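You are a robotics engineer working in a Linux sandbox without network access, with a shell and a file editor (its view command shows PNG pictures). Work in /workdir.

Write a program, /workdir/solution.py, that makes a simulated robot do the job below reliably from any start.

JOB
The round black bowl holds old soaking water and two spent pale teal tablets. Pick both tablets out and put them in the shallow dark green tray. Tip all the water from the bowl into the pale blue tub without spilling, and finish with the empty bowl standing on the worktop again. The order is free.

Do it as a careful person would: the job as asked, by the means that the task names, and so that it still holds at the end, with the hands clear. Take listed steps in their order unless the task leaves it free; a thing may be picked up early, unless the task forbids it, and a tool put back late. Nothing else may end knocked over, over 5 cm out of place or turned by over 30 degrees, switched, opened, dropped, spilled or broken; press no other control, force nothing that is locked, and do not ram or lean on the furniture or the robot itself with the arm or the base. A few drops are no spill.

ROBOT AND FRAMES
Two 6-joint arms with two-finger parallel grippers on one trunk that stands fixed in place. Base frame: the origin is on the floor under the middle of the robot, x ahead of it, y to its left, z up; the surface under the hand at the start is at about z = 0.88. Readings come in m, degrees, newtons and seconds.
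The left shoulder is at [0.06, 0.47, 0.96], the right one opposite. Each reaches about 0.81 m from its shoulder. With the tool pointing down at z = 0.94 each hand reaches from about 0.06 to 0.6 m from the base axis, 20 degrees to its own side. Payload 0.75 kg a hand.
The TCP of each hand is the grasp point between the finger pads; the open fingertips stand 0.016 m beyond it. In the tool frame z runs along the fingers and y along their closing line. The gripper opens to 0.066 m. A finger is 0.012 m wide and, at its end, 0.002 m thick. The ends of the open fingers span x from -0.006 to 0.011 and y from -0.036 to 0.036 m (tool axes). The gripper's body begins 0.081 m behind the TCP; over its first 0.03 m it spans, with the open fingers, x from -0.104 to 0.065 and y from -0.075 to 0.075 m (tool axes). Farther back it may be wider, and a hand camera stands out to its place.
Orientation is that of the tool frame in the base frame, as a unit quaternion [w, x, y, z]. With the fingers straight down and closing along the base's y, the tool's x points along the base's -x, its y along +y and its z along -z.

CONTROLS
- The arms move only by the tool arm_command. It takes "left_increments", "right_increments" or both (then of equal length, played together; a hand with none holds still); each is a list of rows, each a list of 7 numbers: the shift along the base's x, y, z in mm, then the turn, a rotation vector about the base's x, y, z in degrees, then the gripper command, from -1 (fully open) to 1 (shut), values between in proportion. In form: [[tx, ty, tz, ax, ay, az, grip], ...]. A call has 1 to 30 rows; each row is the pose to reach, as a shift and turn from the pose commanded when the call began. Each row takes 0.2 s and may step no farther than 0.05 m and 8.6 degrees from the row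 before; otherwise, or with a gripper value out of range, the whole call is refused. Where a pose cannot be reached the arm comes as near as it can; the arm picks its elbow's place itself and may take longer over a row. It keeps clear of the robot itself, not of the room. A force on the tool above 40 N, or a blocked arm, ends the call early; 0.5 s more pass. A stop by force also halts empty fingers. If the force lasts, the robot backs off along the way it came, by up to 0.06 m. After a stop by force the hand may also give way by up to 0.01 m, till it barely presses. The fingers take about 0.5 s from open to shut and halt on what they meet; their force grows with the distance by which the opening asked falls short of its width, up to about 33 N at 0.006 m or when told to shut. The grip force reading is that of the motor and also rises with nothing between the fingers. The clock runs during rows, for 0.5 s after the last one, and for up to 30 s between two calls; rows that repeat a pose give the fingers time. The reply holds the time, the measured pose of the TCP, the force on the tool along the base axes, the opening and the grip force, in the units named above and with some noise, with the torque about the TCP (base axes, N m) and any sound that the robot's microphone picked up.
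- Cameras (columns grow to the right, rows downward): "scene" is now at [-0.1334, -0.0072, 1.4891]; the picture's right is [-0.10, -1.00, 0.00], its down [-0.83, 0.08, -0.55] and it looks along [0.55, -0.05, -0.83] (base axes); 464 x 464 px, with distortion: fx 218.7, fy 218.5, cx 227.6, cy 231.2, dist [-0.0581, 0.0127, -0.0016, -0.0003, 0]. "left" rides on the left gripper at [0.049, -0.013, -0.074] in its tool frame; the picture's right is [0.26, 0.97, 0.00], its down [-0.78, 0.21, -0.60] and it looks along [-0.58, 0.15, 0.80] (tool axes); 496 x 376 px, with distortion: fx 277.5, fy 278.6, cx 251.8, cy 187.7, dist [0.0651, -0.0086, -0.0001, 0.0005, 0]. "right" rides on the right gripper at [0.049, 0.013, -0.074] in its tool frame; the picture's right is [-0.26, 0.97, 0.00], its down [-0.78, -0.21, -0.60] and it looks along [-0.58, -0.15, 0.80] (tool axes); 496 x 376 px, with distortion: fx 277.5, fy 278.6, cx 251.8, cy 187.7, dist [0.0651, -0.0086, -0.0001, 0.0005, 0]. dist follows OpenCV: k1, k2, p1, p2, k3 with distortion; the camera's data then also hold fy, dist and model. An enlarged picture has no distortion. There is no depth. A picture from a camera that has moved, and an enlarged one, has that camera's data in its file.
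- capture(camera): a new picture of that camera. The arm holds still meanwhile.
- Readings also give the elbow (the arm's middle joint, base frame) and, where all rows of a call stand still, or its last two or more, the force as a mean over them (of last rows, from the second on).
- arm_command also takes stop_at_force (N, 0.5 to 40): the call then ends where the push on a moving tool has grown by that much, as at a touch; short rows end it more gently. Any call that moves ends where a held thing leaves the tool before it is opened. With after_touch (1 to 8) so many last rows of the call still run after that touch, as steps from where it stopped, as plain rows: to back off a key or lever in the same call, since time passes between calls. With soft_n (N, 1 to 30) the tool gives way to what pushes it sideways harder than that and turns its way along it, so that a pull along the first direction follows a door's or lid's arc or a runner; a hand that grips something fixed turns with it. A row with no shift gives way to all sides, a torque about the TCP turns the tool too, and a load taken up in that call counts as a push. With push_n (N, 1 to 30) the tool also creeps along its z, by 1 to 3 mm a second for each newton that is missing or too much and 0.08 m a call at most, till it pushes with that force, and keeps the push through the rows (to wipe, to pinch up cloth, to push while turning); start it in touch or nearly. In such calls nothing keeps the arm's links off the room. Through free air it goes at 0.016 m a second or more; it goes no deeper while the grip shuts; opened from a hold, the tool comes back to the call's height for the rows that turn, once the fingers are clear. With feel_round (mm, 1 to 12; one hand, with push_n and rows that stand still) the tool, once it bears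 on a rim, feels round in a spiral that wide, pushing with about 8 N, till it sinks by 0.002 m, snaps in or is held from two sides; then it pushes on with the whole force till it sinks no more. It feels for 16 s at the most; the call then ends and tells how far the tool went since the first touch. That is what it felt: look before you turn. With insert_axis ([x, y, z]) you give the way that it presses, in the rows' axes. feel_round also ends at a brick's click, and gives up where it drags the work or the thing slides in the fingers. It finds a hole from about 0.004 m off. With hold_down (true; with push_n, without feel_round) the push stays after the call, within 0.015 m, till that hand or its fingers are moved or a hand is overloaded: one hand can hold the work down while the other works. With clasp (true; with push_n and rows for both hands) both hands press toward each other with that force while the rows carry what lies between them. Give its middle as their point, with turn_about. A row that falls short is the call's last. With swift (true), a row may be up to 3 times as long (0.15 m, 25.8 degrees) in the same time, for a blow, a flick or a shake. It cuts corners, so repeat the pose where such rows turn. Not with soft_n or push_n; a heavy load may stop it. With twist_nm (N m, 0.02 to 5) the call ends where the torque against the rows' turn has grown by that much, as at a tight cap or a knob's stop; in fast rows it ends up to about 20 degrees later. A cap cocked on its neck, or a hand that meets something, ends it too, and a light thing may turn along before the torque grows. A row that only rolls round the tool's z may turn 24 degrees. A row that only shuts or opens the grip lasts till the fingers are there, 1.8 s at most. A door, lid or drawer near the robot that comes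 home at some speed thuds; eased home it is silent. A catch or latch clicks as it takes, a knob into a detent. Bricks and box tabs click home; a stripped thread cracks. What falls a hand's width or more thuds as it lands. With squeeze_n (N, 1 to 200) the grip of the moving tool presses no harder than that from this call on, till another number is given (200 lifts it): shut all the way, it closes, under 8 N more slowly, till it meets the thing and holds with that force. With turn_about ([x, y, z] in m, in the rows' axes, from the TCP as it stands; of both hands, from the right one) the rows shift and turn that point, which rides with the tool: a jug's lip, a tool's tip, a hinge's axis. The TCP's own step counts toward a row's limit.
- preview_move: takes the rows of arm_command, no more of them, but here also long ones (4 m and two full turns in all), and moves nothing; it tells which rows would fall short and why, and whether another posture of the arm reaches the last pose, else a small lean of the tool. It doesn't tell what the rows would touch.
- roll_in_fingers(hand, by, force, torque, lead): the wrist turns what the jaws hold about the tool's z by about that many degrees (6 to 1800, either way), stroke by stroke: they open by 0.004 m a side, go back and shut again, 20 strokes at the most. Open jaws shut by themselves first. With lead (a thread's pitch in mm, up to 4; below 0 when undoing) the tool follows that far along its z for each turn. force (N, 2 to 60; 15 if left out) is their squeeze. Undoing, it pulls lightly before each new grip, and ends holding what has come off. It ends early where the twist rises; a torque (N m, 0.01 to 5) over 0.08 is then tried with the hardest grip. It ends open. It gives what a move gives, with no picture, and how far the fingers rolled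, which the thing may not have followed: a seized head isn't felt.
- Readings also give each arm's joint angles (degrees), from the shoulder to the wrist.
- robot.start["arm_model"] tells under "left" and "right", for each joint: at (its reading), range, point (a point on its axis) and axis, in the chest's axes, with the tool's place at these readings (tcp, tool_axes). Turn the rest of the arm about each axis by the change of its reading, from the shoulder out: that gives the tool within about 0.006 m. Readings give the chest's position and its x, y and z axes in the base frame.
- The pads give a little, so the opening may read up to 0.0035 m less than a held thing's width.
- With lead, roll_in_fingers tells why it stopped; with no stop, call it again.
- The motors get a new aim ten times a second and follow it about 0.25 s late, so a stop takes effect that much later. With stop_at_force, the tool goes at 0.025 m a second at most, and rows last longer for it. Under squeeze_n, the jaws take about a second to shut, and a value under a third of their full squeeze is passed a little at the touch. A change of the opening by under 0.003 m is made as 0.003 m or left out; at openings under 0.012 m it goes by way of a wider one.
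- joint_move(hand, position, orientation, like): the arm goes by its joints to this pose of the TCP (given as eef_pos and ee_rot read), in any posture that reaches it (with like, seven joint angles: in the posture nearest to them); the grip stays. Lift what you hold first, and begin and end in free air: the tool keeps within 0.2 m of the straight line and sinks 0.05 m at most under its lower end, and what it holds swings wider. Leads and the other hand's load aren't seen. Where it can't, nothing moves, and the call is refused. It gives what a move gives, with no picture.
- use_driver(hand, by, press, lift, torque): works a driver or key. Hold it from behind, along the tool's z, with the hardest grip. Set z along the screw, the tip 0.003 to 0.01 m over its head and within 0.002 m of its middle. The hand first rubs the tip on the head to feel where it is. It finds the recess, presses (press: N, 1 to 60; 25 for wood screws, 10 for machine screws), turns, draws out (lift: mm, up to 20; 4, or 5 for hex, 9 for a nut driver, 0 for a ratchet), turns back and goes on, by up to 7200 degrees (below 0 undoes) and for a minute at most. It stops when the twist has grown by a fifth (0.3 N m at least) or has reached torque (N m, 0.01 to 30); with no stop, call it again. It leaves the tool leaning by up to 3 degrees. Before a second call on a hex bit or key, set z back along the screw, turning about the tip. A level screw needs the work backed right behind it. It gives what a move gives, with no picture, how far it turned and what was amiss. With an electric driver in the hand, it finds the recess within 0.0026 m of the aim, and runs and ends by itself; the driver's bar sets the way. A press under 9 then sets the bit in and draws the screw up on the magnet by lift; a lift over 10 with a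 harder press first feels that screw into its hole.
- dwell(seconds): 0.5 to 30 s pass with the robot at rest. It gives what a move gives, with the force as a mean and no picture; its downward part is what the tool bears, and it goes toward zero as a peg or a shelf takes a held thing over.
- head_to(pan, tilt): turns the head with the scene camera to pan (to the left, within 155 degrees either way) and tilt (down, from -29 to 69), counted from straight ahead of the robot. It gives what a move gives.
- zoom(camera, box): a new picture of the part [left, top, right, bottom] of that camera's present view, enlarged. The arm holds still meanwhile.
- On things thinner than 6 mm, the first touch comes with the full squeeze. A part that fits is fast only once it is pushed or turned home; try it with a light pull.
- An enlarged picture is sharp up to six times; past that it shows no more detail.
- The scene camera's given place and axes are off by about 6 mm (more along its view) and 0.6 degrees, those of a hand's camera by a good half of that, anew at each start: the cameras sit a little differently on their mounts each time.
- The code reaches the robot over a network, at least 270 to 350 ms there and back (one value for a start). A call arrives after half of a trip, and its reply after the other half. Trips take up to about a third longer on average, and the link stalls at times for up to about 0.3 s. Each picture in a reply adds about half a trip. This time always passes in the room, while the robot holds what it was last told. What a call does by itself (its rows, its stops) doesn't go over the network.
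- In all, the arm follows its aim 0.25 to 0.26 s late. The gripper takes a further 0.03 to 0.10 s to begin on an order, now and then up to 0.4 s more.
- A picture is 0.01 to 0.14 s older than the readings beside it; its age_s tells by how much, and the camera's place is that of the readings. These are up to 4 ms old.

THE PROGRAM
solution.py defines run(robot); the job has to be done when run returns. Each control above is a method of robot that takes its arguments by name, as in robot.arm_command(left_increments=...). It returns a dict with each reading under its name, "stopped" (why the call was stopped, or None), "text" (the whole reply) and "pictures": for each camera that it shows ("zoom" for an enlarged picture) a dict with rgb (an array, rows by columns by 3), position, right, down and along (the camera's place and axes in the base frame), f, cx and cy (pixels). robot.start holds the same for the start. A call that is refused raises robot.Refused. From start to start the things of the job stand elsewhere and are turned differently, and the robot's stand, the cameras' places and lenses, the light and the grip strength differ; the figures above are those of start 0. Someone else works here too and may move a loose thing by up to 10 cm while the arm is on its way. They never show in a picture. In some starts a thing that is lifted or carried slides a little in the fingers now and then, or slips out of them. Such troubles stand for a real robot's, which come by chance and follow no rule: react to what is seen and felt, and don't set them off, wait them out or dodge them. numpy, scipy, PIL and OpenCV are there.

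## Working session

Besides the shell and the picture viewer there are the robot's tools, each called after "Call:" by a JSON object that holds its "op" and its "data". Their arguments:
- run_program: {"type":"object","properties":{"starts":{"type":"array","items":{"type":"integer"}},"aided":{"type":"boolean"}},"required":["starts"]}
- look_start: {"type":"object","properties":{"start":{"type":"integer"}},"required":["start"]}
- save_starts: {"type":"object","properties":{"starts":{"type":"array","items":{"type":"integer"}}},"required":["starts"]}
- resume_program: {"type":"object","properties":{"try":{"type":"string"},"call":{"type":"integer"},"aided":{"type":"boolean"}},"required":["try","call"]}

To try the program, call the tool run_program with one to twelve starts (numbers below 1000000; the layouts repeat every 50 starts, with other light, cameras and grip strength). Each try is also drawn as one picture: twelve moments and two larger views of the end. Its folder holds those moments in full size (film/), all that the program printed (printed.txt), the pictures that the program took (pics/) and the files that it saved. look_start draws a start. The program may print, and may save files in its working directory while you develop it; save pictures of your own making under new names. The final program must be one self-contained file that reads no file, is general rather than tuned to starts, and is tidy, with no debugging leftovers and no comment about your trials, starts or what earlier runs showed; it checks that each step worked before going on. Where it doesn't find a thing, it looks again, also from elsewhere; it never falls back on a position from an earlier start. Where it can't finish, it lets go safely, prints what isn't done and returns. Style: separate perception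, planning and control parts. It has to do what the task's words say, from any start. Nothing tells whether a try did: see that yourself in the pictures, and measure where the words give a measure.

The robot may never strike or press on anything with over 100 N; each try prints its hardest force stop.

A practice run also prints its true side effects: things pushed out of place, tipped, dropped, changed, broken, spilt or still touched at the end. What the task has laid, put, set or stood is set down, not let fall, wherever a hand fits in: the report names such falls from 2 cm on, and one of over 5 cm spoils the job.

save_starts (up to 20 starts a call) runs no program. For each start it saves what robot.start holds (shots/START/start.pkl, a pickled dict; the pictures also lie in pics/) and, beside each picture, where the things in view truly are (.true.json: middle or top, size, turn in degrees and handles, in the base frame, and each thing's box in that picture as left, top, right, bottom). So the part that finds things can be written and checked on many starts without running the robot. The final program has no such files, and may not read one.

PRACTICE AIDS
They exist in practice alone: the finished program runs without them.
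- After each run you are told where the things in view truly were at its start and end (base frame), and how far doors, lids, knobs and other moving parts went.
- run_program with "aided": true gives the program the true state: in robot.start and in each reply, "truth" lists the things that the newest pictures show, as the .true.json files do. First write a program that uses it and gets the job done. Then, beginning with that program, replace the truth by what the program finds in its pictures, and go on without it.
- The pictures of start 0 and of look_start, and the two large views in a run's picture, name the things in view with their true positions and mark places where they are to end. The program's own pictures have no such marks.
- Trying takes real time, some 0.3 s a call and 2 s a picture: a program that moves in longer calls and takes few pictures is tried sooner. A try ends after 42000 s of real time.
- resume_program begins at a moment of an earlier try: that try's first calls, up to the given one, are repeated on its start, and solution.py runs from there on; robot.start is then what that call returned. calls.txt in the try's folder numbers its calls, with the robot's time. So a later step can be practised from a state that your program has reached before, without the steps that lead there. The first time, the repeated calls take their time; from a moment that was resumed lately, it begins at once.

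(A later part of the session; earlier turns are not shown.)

```bash
cd /workdir; wc -l dev/p*.py; cat dev/p0_head.py; cat dev/p3_control.py
```

```text
  112 dev/p0_head.py
  443 dev/p1_perception.py
  432 dev/p2_planning.py
  671 dev/p3_control.py
   10 dev/pics.py
   21 dev/ps.py
 1689 total
"""Move two tablets from a bowl of water to a tray, empty the bowl into a tub, and stand it back.

Perception: the scene camera maps the worktop. A hand camera matches the worktop's speckle against
that map, which tells where the hand truly is; things are found by fitting their outlines.
Planning: grasps and the pour are chosen among candidates by reach and clearance.
Control: moves are closed on the readings, and every step is checked before the next one.
"""
import contextlib
import copy
import functools
import itertools
from dataclasses import dataclass

import cv2
import numpy as np
from scipy import ndimage
from scipy.optimize import least_squares
from scipy.spatial.transform import Rotation

# Sizes are in metres and angles in degrees.
WORKTOP = 0.88
FLOOR = 0.005                       # thickness of a vessel's floor
BOWL_RADIUS, BOWL_FOOT_RADIUS, BOWL_HEIGHT, WALL = 0.0515, 0.0425, 0.061, 0.002
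TABLET_RADIUS, TABLET_HEIGHT = 0.012, 0.007
BOX_SIZES = {"tray": (0.11, 0.12, 0.03), "tub": (0.14, 0.11, 0.035)}
FULL_GAP = 0.066
TIP = np.array([0.0036, 0.0, 0.016])   # middle of the fingertips in the tool frame
AHEAD, LEFT, UP = np.eye(3)
HANDS, VESSELS = ("left", "right"), ("bowl", "tray", "tub")


class Trouble(Exception):
    """A step did not work."""


def unit(v):
    return v / np.maximum(np.linalg.norm(v, axis=-1, keepdims=True), 1e-9)


def heading(angle):
    angle = np.radians(angle)
    return np.stack([np.cos(angle), np.sin(angle), np.zeros_like(angle)], -1)


def bearing(v):
    return np.degrees(np.arctan2(v[..., 1], v[..., 0]))


def wrap(angle):
    return (angle + 180) % 360 - 180


def turn(axis, angle):
    """Rotation matrices about an axis; axis and angle may be arrays."""
    vectors = np.radians(angle)[..., None] * np.asarray(axis, float)
    return Rotation.from_rotvec(vectors.reshape(-1, 3)).as_matrix().reshape(*vectors.shape, 3)


def turn_between(start, end):
    """Rotation vector, in degrees, that takes one orientation to another."""
    return Rotation.from_matrix(end @ start.T).as_rotvec(degrees=True)


def combinations(*choices):
    """One flat array per list of choices, which together run through all combinations."""
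    return [values.ravel() for values in np.meshgrid(*choices, indexing="ij")]


@dataclass
class Pose:
    """A position with axes, or a whole array of them."""
    position: np.ndarray
    axes: np.ndarray

    def __matmul__(self, other):
        return Pose(self.position + (self.axes @ other.position[..., None])[..., 0], self.axes @ other.axes)

    def __getitem__(self, index):
        return Pose(self.position[index], self.axes[index])

    def apply(self, points):
        origin = self.position if self.position.ndim == 1 else self.position[..., None, :]
        return points @ np.swapaxes(self.axes, -1, -2) + origin

    def inverse(self):
        back = np.swapaxes(self.axes, -1, -2)
        return Pose(-(back @ self.position[..., None])[..., 0], back)

    def moved(self, shift=(0, 0, 0), rotation=(0, 0, 0)):
        return Pose(self.position + shift, turn(rotation, 1) @ self.axes)

    def backed(self, distance):
        return Pose(self.position - distance * self.axes[..., 2], self.axes)


def tip_pose(tip, axes):
    """Tool pose that has the fingertips at a point."""
    return Pose(tip - axes @ TIP, axes)


def read_pose(reply, hand):
    w, x, y, z = reply[hand + "_ee_rot"]
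    return Pose(np.array(reply[hand + "_eef_pos"]), Rotation.from_quat([x, y, z, w]).as_matrix())


def finger_points(gap, side, lengths):
    """Corners of one wedge-shaped finger's cross-sections at these distances from its tip."""
    return np.array([[x, side * (gap / 2 + depth), TIP[2] - s] for s in lengths
                     for x in (TIP[0] - 0.005 - 0.334 * s, TIP[0] + 0.005 + 0.211 * s)
                     for depth in (0.086 * s, 0.0017 + 0.402 * s)])




# ------------------------------------------------------------------------------------- control

HEAD_POSES = ((0, 47), (12, 42), (-12, 52))
PINCHES = [(side, lean) for side in (1, -1) for lean in range(-30, 31, 10)]
TABLET_SQUEEZE, FULL_SQUEEZE, FIRM_GRIP = 12, 200, 12
EMPTY_GAP = 0.0003
RIM_STEPS = (0.013, 0.0097, 0.0064, 0.0031, 0.0)    # the fingers shut on the rim by steps: a jerk makes water splash
SETTLING_TIME = 15      # seconds in which stirred water comes to rest
SURE = 0.85             # the support with which a fit is trusted on its own
NUDGE = 0.008           # a vessel that seems to have moved less than this stands where it stood
SLIDE = 0.014           # a bowl that has slid farther in the fingers is set down and gripped anew
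MOST_SETBACKS = 10


class Arm:
    """One arm, driven in true poses: the error of its readings is learnt from the looks of its camera."""

    def __init__(self, robot, hand):
        self.robot, self.hand = robot, hand
        self.reach, self.calibration = Reach(hand), Calibration(hand)
        self.take(robot.start)
        self.grip, self.parked = -1.0, False
        self.nominal = self.reading.inverse() @ View(robot.start["pictures"][hand]).pose
        self.mount, self.mount_support = self.nominal, 0.0

    def take(self, reply):
        self.reading, self.gap = read_pose(reply, self.hand), reply[self.hand + "_finger_gap"]
        self.upward_force, self.grip_force = reply[self.hand + "_force"][2], reply[self.hand + "_finger_force"]

    @property
    def pose(self):
        return self.calibration.true(self.reading)

    @property
    def tip(self):
        return self.pose.apply(TIP)

    @property
    def parts(self):
        forearm = self.reach.forearm(self.pose)[[0, -1], None] + np.stack(combinations(*[(-0.03, 0.03)] * 3), -1)
        return [self.pose.apply(HAND_BODY), self.pose.apply(both_fingers(self.gap, 0.07)), forearm.reshape(-1, 3)]

    def send(self, poses, **options):
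        """Plays one row for each pose, counted from where the hand is."""
        start = self.reading
        rows = [[*(goal.position - start.position) * 1000, *turn_between(start.axes, goal.axes), self.grip]
                for goal in map(self.calibration.as_read, poses)]
        reply = self.robot.arm_command(**{self.hand + "_increments": rows}, **options)
        self.take(reply)
        self.parked = False
        if reply["stopped"]:
            raise Trouble(f"the {self.hand} arm was stopped: {reply['stopped']}")

    def follow(self, waypoints, step=0.025, step_angle=5.0, batch=20):
        """Moves through waypoints in rows of at most step and step_angle, and aims anew after each batch of rows."""
        poses = [self.reach.pulled_in(pose) for start, end in zip([self.pose, *waypoints], waypoints)
                 for pose in glide(start, end, step, step_angle)]
        for first in range(0, len(poses), batch):
            rows = glide(self.pose, poses[first], 1.3 * step, 1.3 * step_angle) + poses[first + 1:first + batch]
            if len(rows) >= 30:
                raise Trouble(f"the {self.hand} arm does not follow its path")
            self.send(rows + rows[-1:])

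    def go(self, goal, tolerance=0.006, **pace):
        """Moves to a goal, and corrects for the give of the joints."""
        goal = self.reach.pulled_in(goal)
        for _ in range(4):
            self.follow([goal], **pace)
            if np.linalg.norm(goal.position - self.pose.position) < tolerance:
                break

    def rise(self, level, way=UP):
        """Draws back along a way until the fingertips are at a level."""
        if self.tip[2] < level - 0.006:
            self.go(self.pose.moved(way / way[2] * (level - self.tip[2])), step=0.012)

    def travel(self, goal):
        """Goes to a goal with the fingertips above all vessels."""
        level = RIM_LEVEL + 0.035
        self.rise(level)
        goal = goal.moved(max(level - goal.apply(TIP)[2], 0) * UP)
        self.follow(self.reach.route(self.pose, goal, 0.025), step=0.03, step_angle=5.5)

    def lower(self, goal, way=UP, beyond=0.0):
        """Steps down the line through a goal till it is beyond it or bears on something; tells the height left."""
        friction = None
        height = self.pose.position[2] - goal.position[2]
        for _ in range(int(height / 0.005 + beyond / 0.002) + 14):
            if height < 0.001 - beyond:
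                break
            step = float(np.clip(0.4 * height, 0.003, 0.008))
            self.follow([goal.moved(way / way[2] * (height - step))])
            before, height = height, self.pose.position[2] - goal.position[2]
            if before - height > 0.35 * step:
                friction = max(friction or 5.0, self.upward_force)
            elif self.upward_force > (friction + 2.5 if friction else 15.0):
                break
        return height

    def set_gap(self, gap, **options):
        self.grip = 1 - 2 * gap / FULL_GAP
        self.send([self.pose] * 4, **options)

    def grasp_tablet(self, grasp):
        """Lowers the fingers along their length and shuts them; tells whether they hold a tablet.

        If not, they are left partly open, so that they neither wedge in the bowl nor pinch its rim.
        """
        with contextlib.suppress(Trouble):
            if self.lower(grasp, -grasp.axes[:, 2], beyond=0.002) < 0.008:
                self.set_gap(0.0, squeeze_n=TABLET_SQUEEZE)
                if abs(self.gap - 2 * TABLET_RADIUS) < 0.005:
                    return True
        self.set_gap(2 * TABLET_RADIUS + 0.001)
        return False

    def shut_by_steps(self):
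        """Shuts the fingers on the bowl's rim; tells whether they hold it firmly."""
        for gap in RIM_STEPS:
            with contextlib.suppress(Trouble):      # a rim that settles between the fingers may end the call
                self.set_gap(gap, squeeze_n=FULL_SQUEEZE)
        return self.grip_force > FIRM_GRIP and self.gap > EMPTY_GAP

    def open_by_steps(self):
        for gap in (*RIM_STEPS[2::-1], RIM_GAP):
            self.set_gap(gap)

    def wait(self, seconds):
        self.take(self.robot.dwell(seconds=seconds))

    def look(self, worktop):
        """A view from the hand camera. Where it shows enough of the worktop, it corrects the hand's pose."""
        view = View(self.robot.capture(camera=self.hand)["pictures"][self.hand])
        self.reading = view.pose @ self.nominal.inverse()
        view = view.seen_from(self.pose @ self.mount)
        located = worktop.locate(view)
        if located is not None:
            view = located
            if self.gap > FULL_GAP - 0.001:
                mount, support = calibrate_mount(view, self.nominal, self.gap)
                if support > max(self.mount_support + 0.02, 0.4):
                    self.mount, self.mount_support = mount, support
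            self.calibration.learn(self.reading, view.pose, self.mount)
            self.reach.shoulder = SHOULDERS[self.hand] + self.calibration.offsets[6:]
        in_the_way = [finger_points(self.gap, side, (0, 0.06)) for side in (-1, 1)]
        if self.grip == 1:
            in_the_way.append(SHAPES["tablet"] * [1.4, 1.4, 1] + TIP - TABLET_HEIGHT * UP)
        return view.balance(worktop.bare).blinded([self.pose.apply(body) for body in in_the_way])

    def park(self):
        if not self.parked:
            self.rise(RIM_LEVEL + 0.035)
            self.grip = -1.0
            self.travel(Pose(np.array([0.3, SHOULDERS[self.hand][1], 1.16]), DOWN))
            self.parked = True


class Head:
    """The scene camera."""

    def __init__(self, robot):
        self.robot, self.offset, self.bare, self.wide = robot, np.zeros(3), MIDDLE, None

    def corrected(self, picture):
        view = View(picture)
        return view.seen_from(view.pose.moved(view.pose.axes @ self.offset)).balance(self.bare)

    def overview(self, pan, tilt):
        self.robot.head_to(pan=pan, tilt=tilt)
        self.wide = self.corrected(self.robot.capture(camera="scene")["pictures"]["scene"])
        return self.wide

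    def close_up(self, point, spread):
        """An enlarged picture around a point; spread is half its width over its distance."""
        half = spread * self.wide.lens[0, 0]
        middle = np.clip(self.wide.project(point), half, np.array(self.wide.rgb.shape[1::-1]) - half)
        box = [int(value) for value in (*middle - half, *middle + half)]
        return self.corrected(self.robot.zoom(camera="scene", box=box)["pictures"]["zoom"])

    def work_area(self):
        return self.close_up(np.array([0.45, 0.02, WORKTOP]), 0.45)


class Job:
    """The steps of the job. After a setback it puts down what it holds, looks afresh and goes on."""

    def __init__(self, robot):
        self.robot, self.head = robot, Head(robot)
        self.arms = [Arm(robot, hand) for hand in HANDS]
        self.worktop = self.scene = None
        self.tiles, self.releases = [], []  # close-ups of the worktop; where things left a hand out of turn
        self.carrier = self.hold = None     # the arm that carries something; its pose on the bowl if it is that
        self.tablets_placed = self.poured = self.bowl_stands = False
        self.setbacks = self.vain_searches = self.regrips = 0

    @property
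    def left_to_do(self):
        steps = {"putting both tablets in the tray": self.tablets_placed, "emptying the bowl into the tub": self.poured,
                 "standing the empty bowl on the worktop": self.bowl_stands}
        return [step for step, done in steps.items() if not done]

    def do(self):
        unreadable_picture = (ValueError, IndexError, cv2.error)
        mishaps = (Trouble, self.robot.Refused, *unreadable_picture)
        while self.left_to_do and self.setbacks < MOST_SETBACKS:
            try:
                self.let_go()
                self.survey()
                self.move_tablets()
                if not self.poured:
                    self.empty_bowl()
                self.check_result()
            except mishaps as trouble:
                print("Setback:", trouble)
                self.setbacks += 1
        try:
            self.let_go()
        except mishaps as trouble:
            print("Could not clear the hands:", trouble)
        print("Not done: " + "; ".join(self.left_to_do) if self.left_to_do else "Done.")

    # Looking

    def survey(self):
        """Finds the vessels and maps the worktop, with the hands parked."""
        vessels = dict.fromkeys(VESSELS)
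        for pan, tilt in np.roll(HEAD_POSES, -(self.setbacks // 3), 0).tolist():
            wide = self.head.overview(pan, tilt)
            bowl = find_vessel(wide, "bowl")
            if bowl is not None:
                self.head.offset = self.head.offset + range_error(self.head.close_up(bowl.foot + 0.03 * UP, 0.15), bowl)
                view = self.head.work_area()
                vessels = {name: find_vessel(view, name) or find_vessel(wide, name) for name in VESSELS}
                if all(vessels.values()):
< truncated lines 356-482 >
...mbda option: option[0], default=[None])[1:]

    def move_tablets(self):
        """Takes to the tray all tablets that can be found and reached."""
        self.find_all_tablets()
        if len(self.scene.tablets) < 2 and self.vain_searches < 3:
            self.vain_searches += 1
            raise Trouble("a tablet is nowhere to be seen")
        for _ in range(10):
            waiting = [tablet for tablet in self.scene.tablets if self.scene.holder(tablet.foot) != "tray"]
            choice = waiting and self.choose_pick(waiting)
            if choice:
                arm, tablet, grasp = choice
                if self.pick_tablet(self.use(arm), tablet, grasp):
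                    self.place_tablet(arm)
            elif any(self.scene.vessels["bowl"].outside_by(tablet.foot) < 0.03 for tablet in waiting):
                self.bring_bowl_nearer("tray")
                self.inspect(self.scene.vessels["bowl"].foot)
            else:
                self.tablets_placed = len(self.scene.tablets_in("tray")) >= 2
                return
        raise Trouble("the tablets did not get into the tray")

    def sight_tablet(self, arm, tablet, slack):
        """The tablet as a hand sees it now, or None if it is no longer within slack of its place."""
        place = tablet.foot.copy()
        self.observe(arm, self.scene.holder(place))
        return next((tablet for tablet in self.scene.tablets if tablet.distance(place) < slack), None)

    def pick_tablet(self, arm, tablet, grasp):
        """Takes a tablet; False if it has moved so far that the grasp must be planned again."""
        self.aim(arm, tablet.foot + 0.025 * UP, grasp.axes)
        tablet = self.sight_tablet(arm, tablet, 0.012)
        grasp = tablet and plan_pick(self.scene, arm.reach, tablet, grasp.axes).pose
        if grasp is None:
            return False
        arm.set_gap(TABLET_GAP)
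        arm.follow([tips_at(grasp, RIM_LEVEL + 0.015)], step=0.012)
        aimed = tablet.foot.copy()
        tablet = self.sight_tablet(arm, tablet, 0.006)
        if tablet is None:
            return False
        held = arm.grasp_tablet(grasp.moved(tablet.foot - aimed))
        if held:
            self.carrier = arm
            self.scene.tablets.remove(tablet)
        way_out = UP if self.scene.holder(tablet.foot) else -grasp.axes[:, 2]   # slanting, it would brush the rim
        arm.rise(RIM_LEVEL + 0.01, way_out)
        if not held:
            raise Trouble("the fingers missed the tablet")
        return True

    def carry_tablet(self, spots, grasp):
        """Takes the held tablet low over the best of some spots; gives the pose in which to let it go."""
        arm = self.carrier
        place = plan_place(self.scene, arm.reach, spots, grasp).pose
        if place is None:
            raise Trouble("there is no place within reach for the tablet")
        route = tablet_route(self.scene, arm.reach, arm.pose, place)
        approach = np.argmax(np.linalg.norm((route.position - route.position[-1])[:, :2], axis=1) < 0.11)
        arm.follow(route[:approach], step=0.012, batch=2)
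        arm.follow(route[approach:], step=0.012, batch=1)       # aimed anew at each step, it holds its height best
        return place

    def hand_over(self, arm, grasp):
        """Lays the held tablet on the worktop, where the other arm can take it."""
        for _ in range(3):
            place = self.carry_tablet(shared_spots(self.scene), grasp)
            arm.look(self.worktop)
            if not self.anything_moved():
                break
        self.set_tablet_down(arm, place)
        self.releases.append(arm.tip)
        self.scene.tablets.append(Thing("tablet", np.r_[arm.tip[:2], WORKTOP]))

    def place_tablet(self, arm):
        """Sets the held tablet down in the tray or, if that is too far for this arm, hands it over."""
        grasp = arm.pose
        for _ in range(4):
            if arm not in self.tray_servers():
                self.hand_over(arm, grasp)
                return
            place = self.carry_tablet(tray_spots(self.scene), grasp)
            moved = self.observe(arm, "tray")
            if moved < NUDGE and self.scene.tablet_clearance(place.apply(holding_points(0.01))) > 0:
                break
        else:
            raise Trouble("the tray does not stay in one place")
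        before = len(self.scene.tablets_in("tray"))
        self.set_tablet_down(arm, place)
        self.aim(arm, self.scene.vessels["tray"].foot, place.axes)
        self.observe(arm, "tray")
        if len(self.scene.tablets_in("tray")) <= before:
            raise Trouble("the tablet does not show in the tray")

    def set_tablet_down(self, arm, place):
        if arm.gap < 0.004:
            raise Trouble("the tablet has left the fingers")
        if arm.lower(place) > 0.015:
            raise Trouble("something is in the way of the tablet")
        arm.set_gap(TABLET_GAP + 0.003)
        self.carrier = None

    # The bowl

    def plan_hold(self, purpose):
        """The arm, hold and bowl pose that suit taking the bowl to the pose that purpose(reach, hold) chooses."""
        spot, options = self.scene.vessels["bowl"].foot[None], []
        for arm, (side, lean) in itertools.product(self.arms, PINCHES):
            hold = pinch(side, lean)
            goal = purpose(arm.reach, hold)
            if goal.pose is None:
                continue
            taking = plan_standing(self.scene, arm.reach, hold, spot, towards=bearing(goal.pose.axes[:, 0]))
            margin = -np.inf if taking.pose is None else carrying_margin(arm.reach, hold, taking.pose, goal.pose)
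            if margin > -0.004:
                score = taking.score + goal.score + min(margin, 0.01) - 0.0003 * abs(lean)
                options.append((score, arm, hold, taking.pose))
        return max(options, key=lambda option: option[0], default=[None])[1:]

    def take_bowl(self, purpose):
        """Takes hold of the bowl; gives the pose in which it stands, or None if no hold suits the purpose."""
        for _ in range(4):
            plan = self.plan_hold(purpose)
            if not plan:
                return None
            arm, hold, bowl = plan
            self.aim(self.use(arm), bowl.position + 0.03 * UP, (bowl @ hold).axes)
            moved = self.observe(arm, "bowl")
            bowl = plan_standing(self.scene, arm.reach, hold, self.scene.vessels["bowl"].foot[None],
                                 towards=bearing(bowl.axes[:, 0]), turns=np.arange(-20, 21, 5)).pose
            if moved < 0.03 and bowl is not None:
                arm.set_gap(RIM_GAP)
                arm.travel(bowl @ hold)
                arm.follow([(bowl @ hold).moved((PINCH_DEPTH + 0.02) * UP)], step=0.012)
                arm.look(self.worktop)
                if not self.anything_moved():
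                    break
        else:
            raise Trouble("the bowl does not stay in one place")
        self.pinch_rim(arm, hold, bowl)
        arm.wait(SETTLING_TIME)
        return bowl

    def pinch_rim(self, arm, hold, bowl):
        """Lowers the fingers over the rim and shuts them; where they get no firm hold, they try a little higher."""
        if arm.lower(bowl @ hold) > 0.006:
            raise Trouble("the fingers did not get over the bowl's rim")
        for _ in range(3):
            if arm.shut_by_steps():
                self.carrier, self.hold = arm, hold
                return
            arm.open_by_steps()
            hold = hold.moved(0.003 * UP)
            arm.go(bowl @ hold, tolerance=0.003)
        raise Trouble("the fingers did not get a firm hold of the bowl")

    @property
    def carried_bowl(self):
        return self.carrier.pose @ self.hold.inverse()

    def check_hold(self):
        if self.carrier.gap < EMPTY_GAP:
            raise Trouble("the bowl is not in the fingers")

    def check_seat(self):
        """Looks whether the upright bowl has slid down in the fingers: it then seems nearer to the scene camera."""
        self.check_hold()
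        expected = Thing("bowl", self.carried_bowl.position)
        seen = find_vessel(self.head.work_area().blinded(self.carrier.parts), "bowl", expected)
        slide = 0.0 if seen is None else expected.distance(self.worktop.eye) - seen.distance(self.worktop.eye)
        if slide > SLIDE and self.regrips < 3:
            self.hold = self.hold.moved(min(slide, PINCH_DEPTH) * UP)
            self.regrips += 1
            raise Trouble("the bowl has slid in the fingers")

    def right_bowl(self):
        """Brings the carried bowl upright if it is tipped; gives its bearing."""
        if self.carried_bowl.axes[2, 2] < 0.985:
            self.carrier.follow(righting_route(self.carrier.reach, self.hold, self.carried_bowl), step=0.015, batch=6)
        return bearing(self.carried_bowl.axes[:, 0])

    def carry_bowl(self, bowl, check):
        """Lifts the upright bowl to carrying height and takes it over a pose, with a check after each of the two."""
        route = bowl_route(self.carrier.reach, self.hold, self.carried_bowl, bowl)
        self.carrier.go(route[0], step=0.012)
        check()
        self.carrier.follow(route, step=0.018, batch=4)
        check()

    def free_stand(self, reach, hold, wanted, slack=0.0, towards=0.0):
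        """A free place for the bowl within slack of a wanted point, or else as near to it as can be."""
        spots = self.scene.free_spots(BOWL_RADIUS + 0.014, ["bowl"])[::5]
        cost = (np.maximum(np.linalg.norm((spots - wanted)[:, :2], axis=1) - slack, 0)
                + 0.1 * self.scene.vessels["bowl"].distance(spots))
        nearest = np.argsort(cost)[:300]
        return plan_standing(self.scene, reach, hold, spots[nearest], cost[nearest], towards, np.arange(-180, 180, 30))

    def stand_bowl(self, bowl=None, wanted=None, slack=0.0):
        """Sets the carried bowl down in a given pose or, without one or if it is taken, on a free place."""
        arm = self.carrier
        wanted = self.scene.vessels["bowl"].foot if wanted is None else wanted
        for early in (0.022, PINCH_DEPTH, PINCH_DEPTH):     # an early touch in two places means that the bowl has slid
            towards = self.right_bowl()
            bowl = bowl or self.free_stand(arm.reach, self.hold, wanted, slack, towards).pose
            if bowl is None:
                break
            self.carry_bowl(bowl, self.check_hold)
            with contextlib.suppress(Trouble):      # a vessel that is out of sight must not keep the bowl in the air
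                self.anything_moved()
            if all(self.scene.vessels[name].outside_by(bowl.position) > BOWL_RADIUS + 0.004 for name in BOX_SIZES):
                arm.follow([(bowl @ self.hold).moved(0.045 * UP)], step=0.01)
                if -0.045 < arm.lower(bowl @ self.hold, beyond=0.05) < early:
                    arm.open_by_steps()
                    self.carrier = self.hold = None
                    self.scene.update(Thing("bowl", bowl.position))
                    arm.rise(RIM_LEVEL + 0.035)
                    return
                self.scene.free &= Thing("bowl", bowl.position).outside_by(COARSE.xy) > 0
            bowl = None
        raise Trouble("there is no free place for the bowl")

    def bring_bowl_nearer(self, name):
        """Moves the bowl well within reach of the arm that serves a vessel best."""
        wanted = min(SHOULDERS.values(), key=self.scene.vessels[name].distance)
        slack = 0.45 if name == "tray" else 0.6
        if self.take_bowl(lambda reach, hold: self.free_stand(reach, hold, wanted, slack)) is None:
            raise Trouble("the bowl is out of reach")
        arm = self.carrier
        self.stand_bowl(wanted=wanted, slack=slack)
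        arm.park()
        self.anything_moved()

    def empty_bowl(self):
        def start_of_pour(reach, hold):
            pour = plan_pour(self.scene, reach, hold)
            return Choice(pour.pose and pour.pose[0], pour.score)

        for _ in range(3):
            stand = self.take_bowl(start_of_pour)
            if stand is not None:
                break
            self.bring_bowl_nearer("tub")
        else:
            raise Trouble("no hand can take the bowl to the tub")
        self.pour(self.carrier)
        self.stand_bowl(stand)

    def pour(self, arm):
        """Tips the bowl a little, checks the tub once more, and then tips it past level in a smooth sweep."""
        for _ in range(4):
            bowls = plan_pour(self.scene, arm.reach, self.hold, self.right_bowl()).pose
            if bowls is None or carrying_margin(arm.reach, self.hold, self.carried_bowl, bowls[0]) < -0.01:
                raise Trouble("the tub is out of reach")
            tools = bowls @ self.hold
            self.carry_bowl(bowls[0], self.check_seat)
            arm.follow(tools[:READY + 1], step=0.01, step_angle=3.1, batch=3)
            arm.look(self.worktop)
            arm.go(tools[READY], step=0.01)
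            if not self.anything_moved():
                arm.go(tools[READY + 1], tolerance=0.004, step=0.005)
                if not self.anything_moved():
                    break
        else:
            raise Trouble("the tub does not stay in one place")
        arm.follow(tools[READY + 2:READY + 5], step_angle=3.5, batch=1)
        self.check_hold()
        arm.follow(tools[READY + 6::2], step_angle=6.5, batch=7)
        arm.wait(3)
        self.poured = True

    # The end

    def check_result(self):
        """Looks at everything afresh, with the hands parked."""
        for arm in self.arms:
            arm.park()
        self.anything_moved()
        view = self.head.close_up(self.scene.vessels["bowl"].foot + 0.03 * UP, 0.15)
        bowl = find_vessel(view, "bowl", self.scene.vessels["bowl"])
        if bowl is None:
            raise Trouble("the bowl does not stand where it was set down")
        self.find_all_tablets()
        self.tablets_placed = len(self.scene.tablets_in("tray")) >= 2
        self.poured = self.bowl_stands = not holds_water(view, bowl)
        if self.left_to_do:
            raise Trouble("the last look does not bear out " + self.left_to_do[0])

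    def let_go(self):
        """Sets down whatever is carried, and parks both hands."""
        arm = self.carrier
        if arm and self.hold is not None and arm.gap >= EMPTY_GAP:
            self.stand_bowl()
        elif arm and self.hold is None and arm.gap > 0.004:
            spots = self.scene.free_spots(0.05)[::20]
            cost = (np.linalg.norm(spots[:, :2] - [0.36, 0.55 * arm.reach.shoulder[1]], axis=1)
                    + (self.scene.vessels["tray"].distance(spots) < 0.2))
            self.set_tablet_down(arm, self.carry_tablet(spots[np.argsort(cost)[:60]], arm.pose))
        elif arm:
            arm.set_gap(RIM_GAP)
        if arm:
            self.releases.append(arm.tip)
        self.carrier = self.hold = None
        for arm in self.arms:
            arm.park()


def run(robot):
    Job(robot).do()
```

```bash
cd /workdir; sed -n 235,375p dev/p3_control.py
```

```text
                vessels = {name: find_vessel(view, name) or find_vessel(wide, name) for name in VESSELS}
                if all(vessels.values()):
                    break
        else:
            raise Trouble("could not find the " + " or the ".join(name for name in VESSELS if not vessels[name]))
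        self.tiles = [self.head.close_up(np.array([0.45, y, WORKTOP]), 0.27) for y in (0, 0.3, -0.3)]
        self.worktop = WorktopMap(self.tiles)
        self.head.bare = self.worktop.bare
        self.scene = Scene(vessels, self.worktop)

    def use(self, arm):
        """Readies an arm: the other one is parked, and its camera has seen its fingers over bare worktop."""
        for other in self.arms:
            if other is not arm:
                other.park()
        spots = self.scene.free_spots(0.04)
        for x, share in ((0.38, 0.55), (0.42, 0.3), (0.36, 0.75)):
            if not arm.mount_support:
                wanted = [x, share * arm.reach.shoulder[1]]
                self.aim(arm, spots[np.linalg.norm(spots[:, :2] - wanted, axis=1).argmin()])
                arm.look(self.worktop)
        if not arm.mount_support:
            raise Trouble(f"the {arm.hand} camera does not make out the worktop")
        return arm

    @property
    def distance(self):
        """From how far a hand camera looks; it varies after setbacks."""
        return (0.2, 0.24, 0.18)[self.setbacks % 3]

    def aim(self, arm, target, near=None):
        """Points the camera of an open hand at a target."""
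        pose = plan_look(arm.reach, arm.mount, target, self.distance, near).pose
        if pose is None:
            raise Trouble(f"the {arm.hand} camera cannot be brought near enough")
        arm.rise(RIM_LEVEL + 0.035)
        arm.grip = -1.0
        arm.travel(pose)

    def observe(self, arm, name):
        """Looks with a hand at a vessel, if one is named, and at the tablets; tells how far the vessel has moved."""
        view, known = arm.look(self.worktop), self.scene.vessels.get(name)
        if known is not None:
            vessel = find_vessel(view, name, known)
            if vessel is not None and (vessel.support > SURE or known.distance(vessel.foot) < NUDGE):
                self.scene.update(vessel)
            elif not self.anything_moved() and has_left(view, known):
                raise Trouble(f"the {name} is not where it was")
        self.scene.note_tablets(name, self.tablets_seen(view, name))
        return 0.0 if known is None else known.distance(self.scene.vessels[name].foot)

    def tablets_seen(self, view, name, least_support=0.6):
        """The tablets that a view shows in a vessel or, with no name, on the worktop, where they need more support."""
        if name is None:
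            view = view.blinded([vessel.points for vessel in self.scene.vessels.values()])
            found = find_tablets(view, ndimage.binary_dilation(self.scene.free, iterations=5) & NEAR, WORKTOP)
            found = [tablet for tablet in found if tablet.support > least_support]
        else:
            found = find_tablets(view, self.scene.vessels[name].outside_by(COARSE.at(WORKTOP)) < -0.01, WORKTOP + FLOOR)
        return [tablet for tablet in found if self.scene.holder(tablet.foot) == name]

    def inspect(self, place):
        """Looks from above into the vessel at a place, or at the worktop there, with the hand that can do it best."""
        name = self.scene.holder(place)

        def target():
            return np.r_[place[:2], WORKTOP + 0.015] if name is None else self.scene.vessels[name].middle

        def fitness(arm):
            return (plan_look(arm.reach, arm.mount, target(), self.distance).score
                    - 20 * np.linalg.norm(target() - arm.reach.shoulder) - 10 * arm.parked)

        arm = max(self.arms, key=fitness)
        for _ in range(3 if np.isfinite(fitness(arm)) else 0):
            self.aim(self.use(arm), target())
            if self.observe(arm, name) < 0.03:
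                break

    def anything_moved(self):
        """Follows the vessels with the scene camera, past the arms and what they carry."""
        parts = [part for arm in self.arms for part in arm.parts]
        if self.hold is not None:
            parts.append(self.carried_bowl.apply(SHAPES["bowl"]))
        view, moved = self.head.work_area().blinded(parts), False
        for name, known in list(self.scene.vessels.items()):
            if name == "bowl" and self.hold is not None:
                continue
            vessel = find_vessel(view, name, known)
            if vessel is not None and vessel.support > SURE:
                moved |= self.scene.update(vessel) > NUDGE
            elif has_left(view, known) and (vessel is None or known.distance(vessel.foot) > NUDGE):
                raise Trouble(f"the {name} is not where it was")
        return moved

    # The tablets

    def likely_places(self):
        """Where tablets may lie, the likeliest first; last come spots that vessels hide from the scene camera."""
        vessels = self.scene.vessels
        yield from self.releases[-1:]
        yield vessels["bowl"].foot
        for tile in self.tiles:
            yield from (tablet.foot for tablet in self.tablets_seen(tile, None, 0.5))
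        yield from (vessels[name].foot for name in BOX_SIZES)
        for vessel in list(vessels.values()):
            yield vessel.foot + 0.09 * unit((vessel.foot - self.worktop.eye) * [1, 1, 0])

    def find_all_tablets(self):
        self.scene.tablets = self.tablets_seen(self.head.close_up(self.scene.vessels["tray"].foot, 0.15), "tray")
        for place in self.likely_places():
            if len(self.scene.tablets) >= 2:
                break
            self.inspect(place)

    def tray_servers(self):
        """The arms that reach into the tray with ease or, if none does, the one that reaches it best."""
        scores = [plan_place(self.scene, arm.reach, tray_spots(self.scene), Pose(UP, DOWN)).score for arm in self.arms]
        if not np.isfinite(max(scores)):
            raise Trouble("the tray is out of reach")
        return [arm for arm, score in zip(self.arms, scores) if score >= min(max(scores), 0.005)]

    def choose_pick(self, tablets):
        """The arm, tablet and grasp for the next pick, if there is any; an arm that serves the tray goes first."""
        servers, options = self.tray_servers(), []
        for arm, tablet in itertools.product(self.arms, tablets):
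            pick = plan_pick(self.scene, arm.reach, tablet)
            if pick.pose is not None:
                options.append((pick.score + 0.002 * (not arm.parked) + (arm in servers), arm, tablet, pick.pose))
        return max(options, key=lambda option: option[0], default=[None])[1:]

    def move_tablets(self):
        """Takes to the tray all tablets that can be found and reached."""
        self.find_all_tablets()
        if len(self.scene.tablets) < 2 and self.vain_searches < 3:
            self.vain_searches += 1
            raise Trouble("a tablet is nowhere to be seen")
        for _ in range(10):
            waiting = [tablet for tablet in self.scene.tablets if self.scene.holder(tablet.foot) != "tray"]
            choice = waiting and self.choose_pick(waiting)
            if choice:
                arm, tablet, grasp = choice
```

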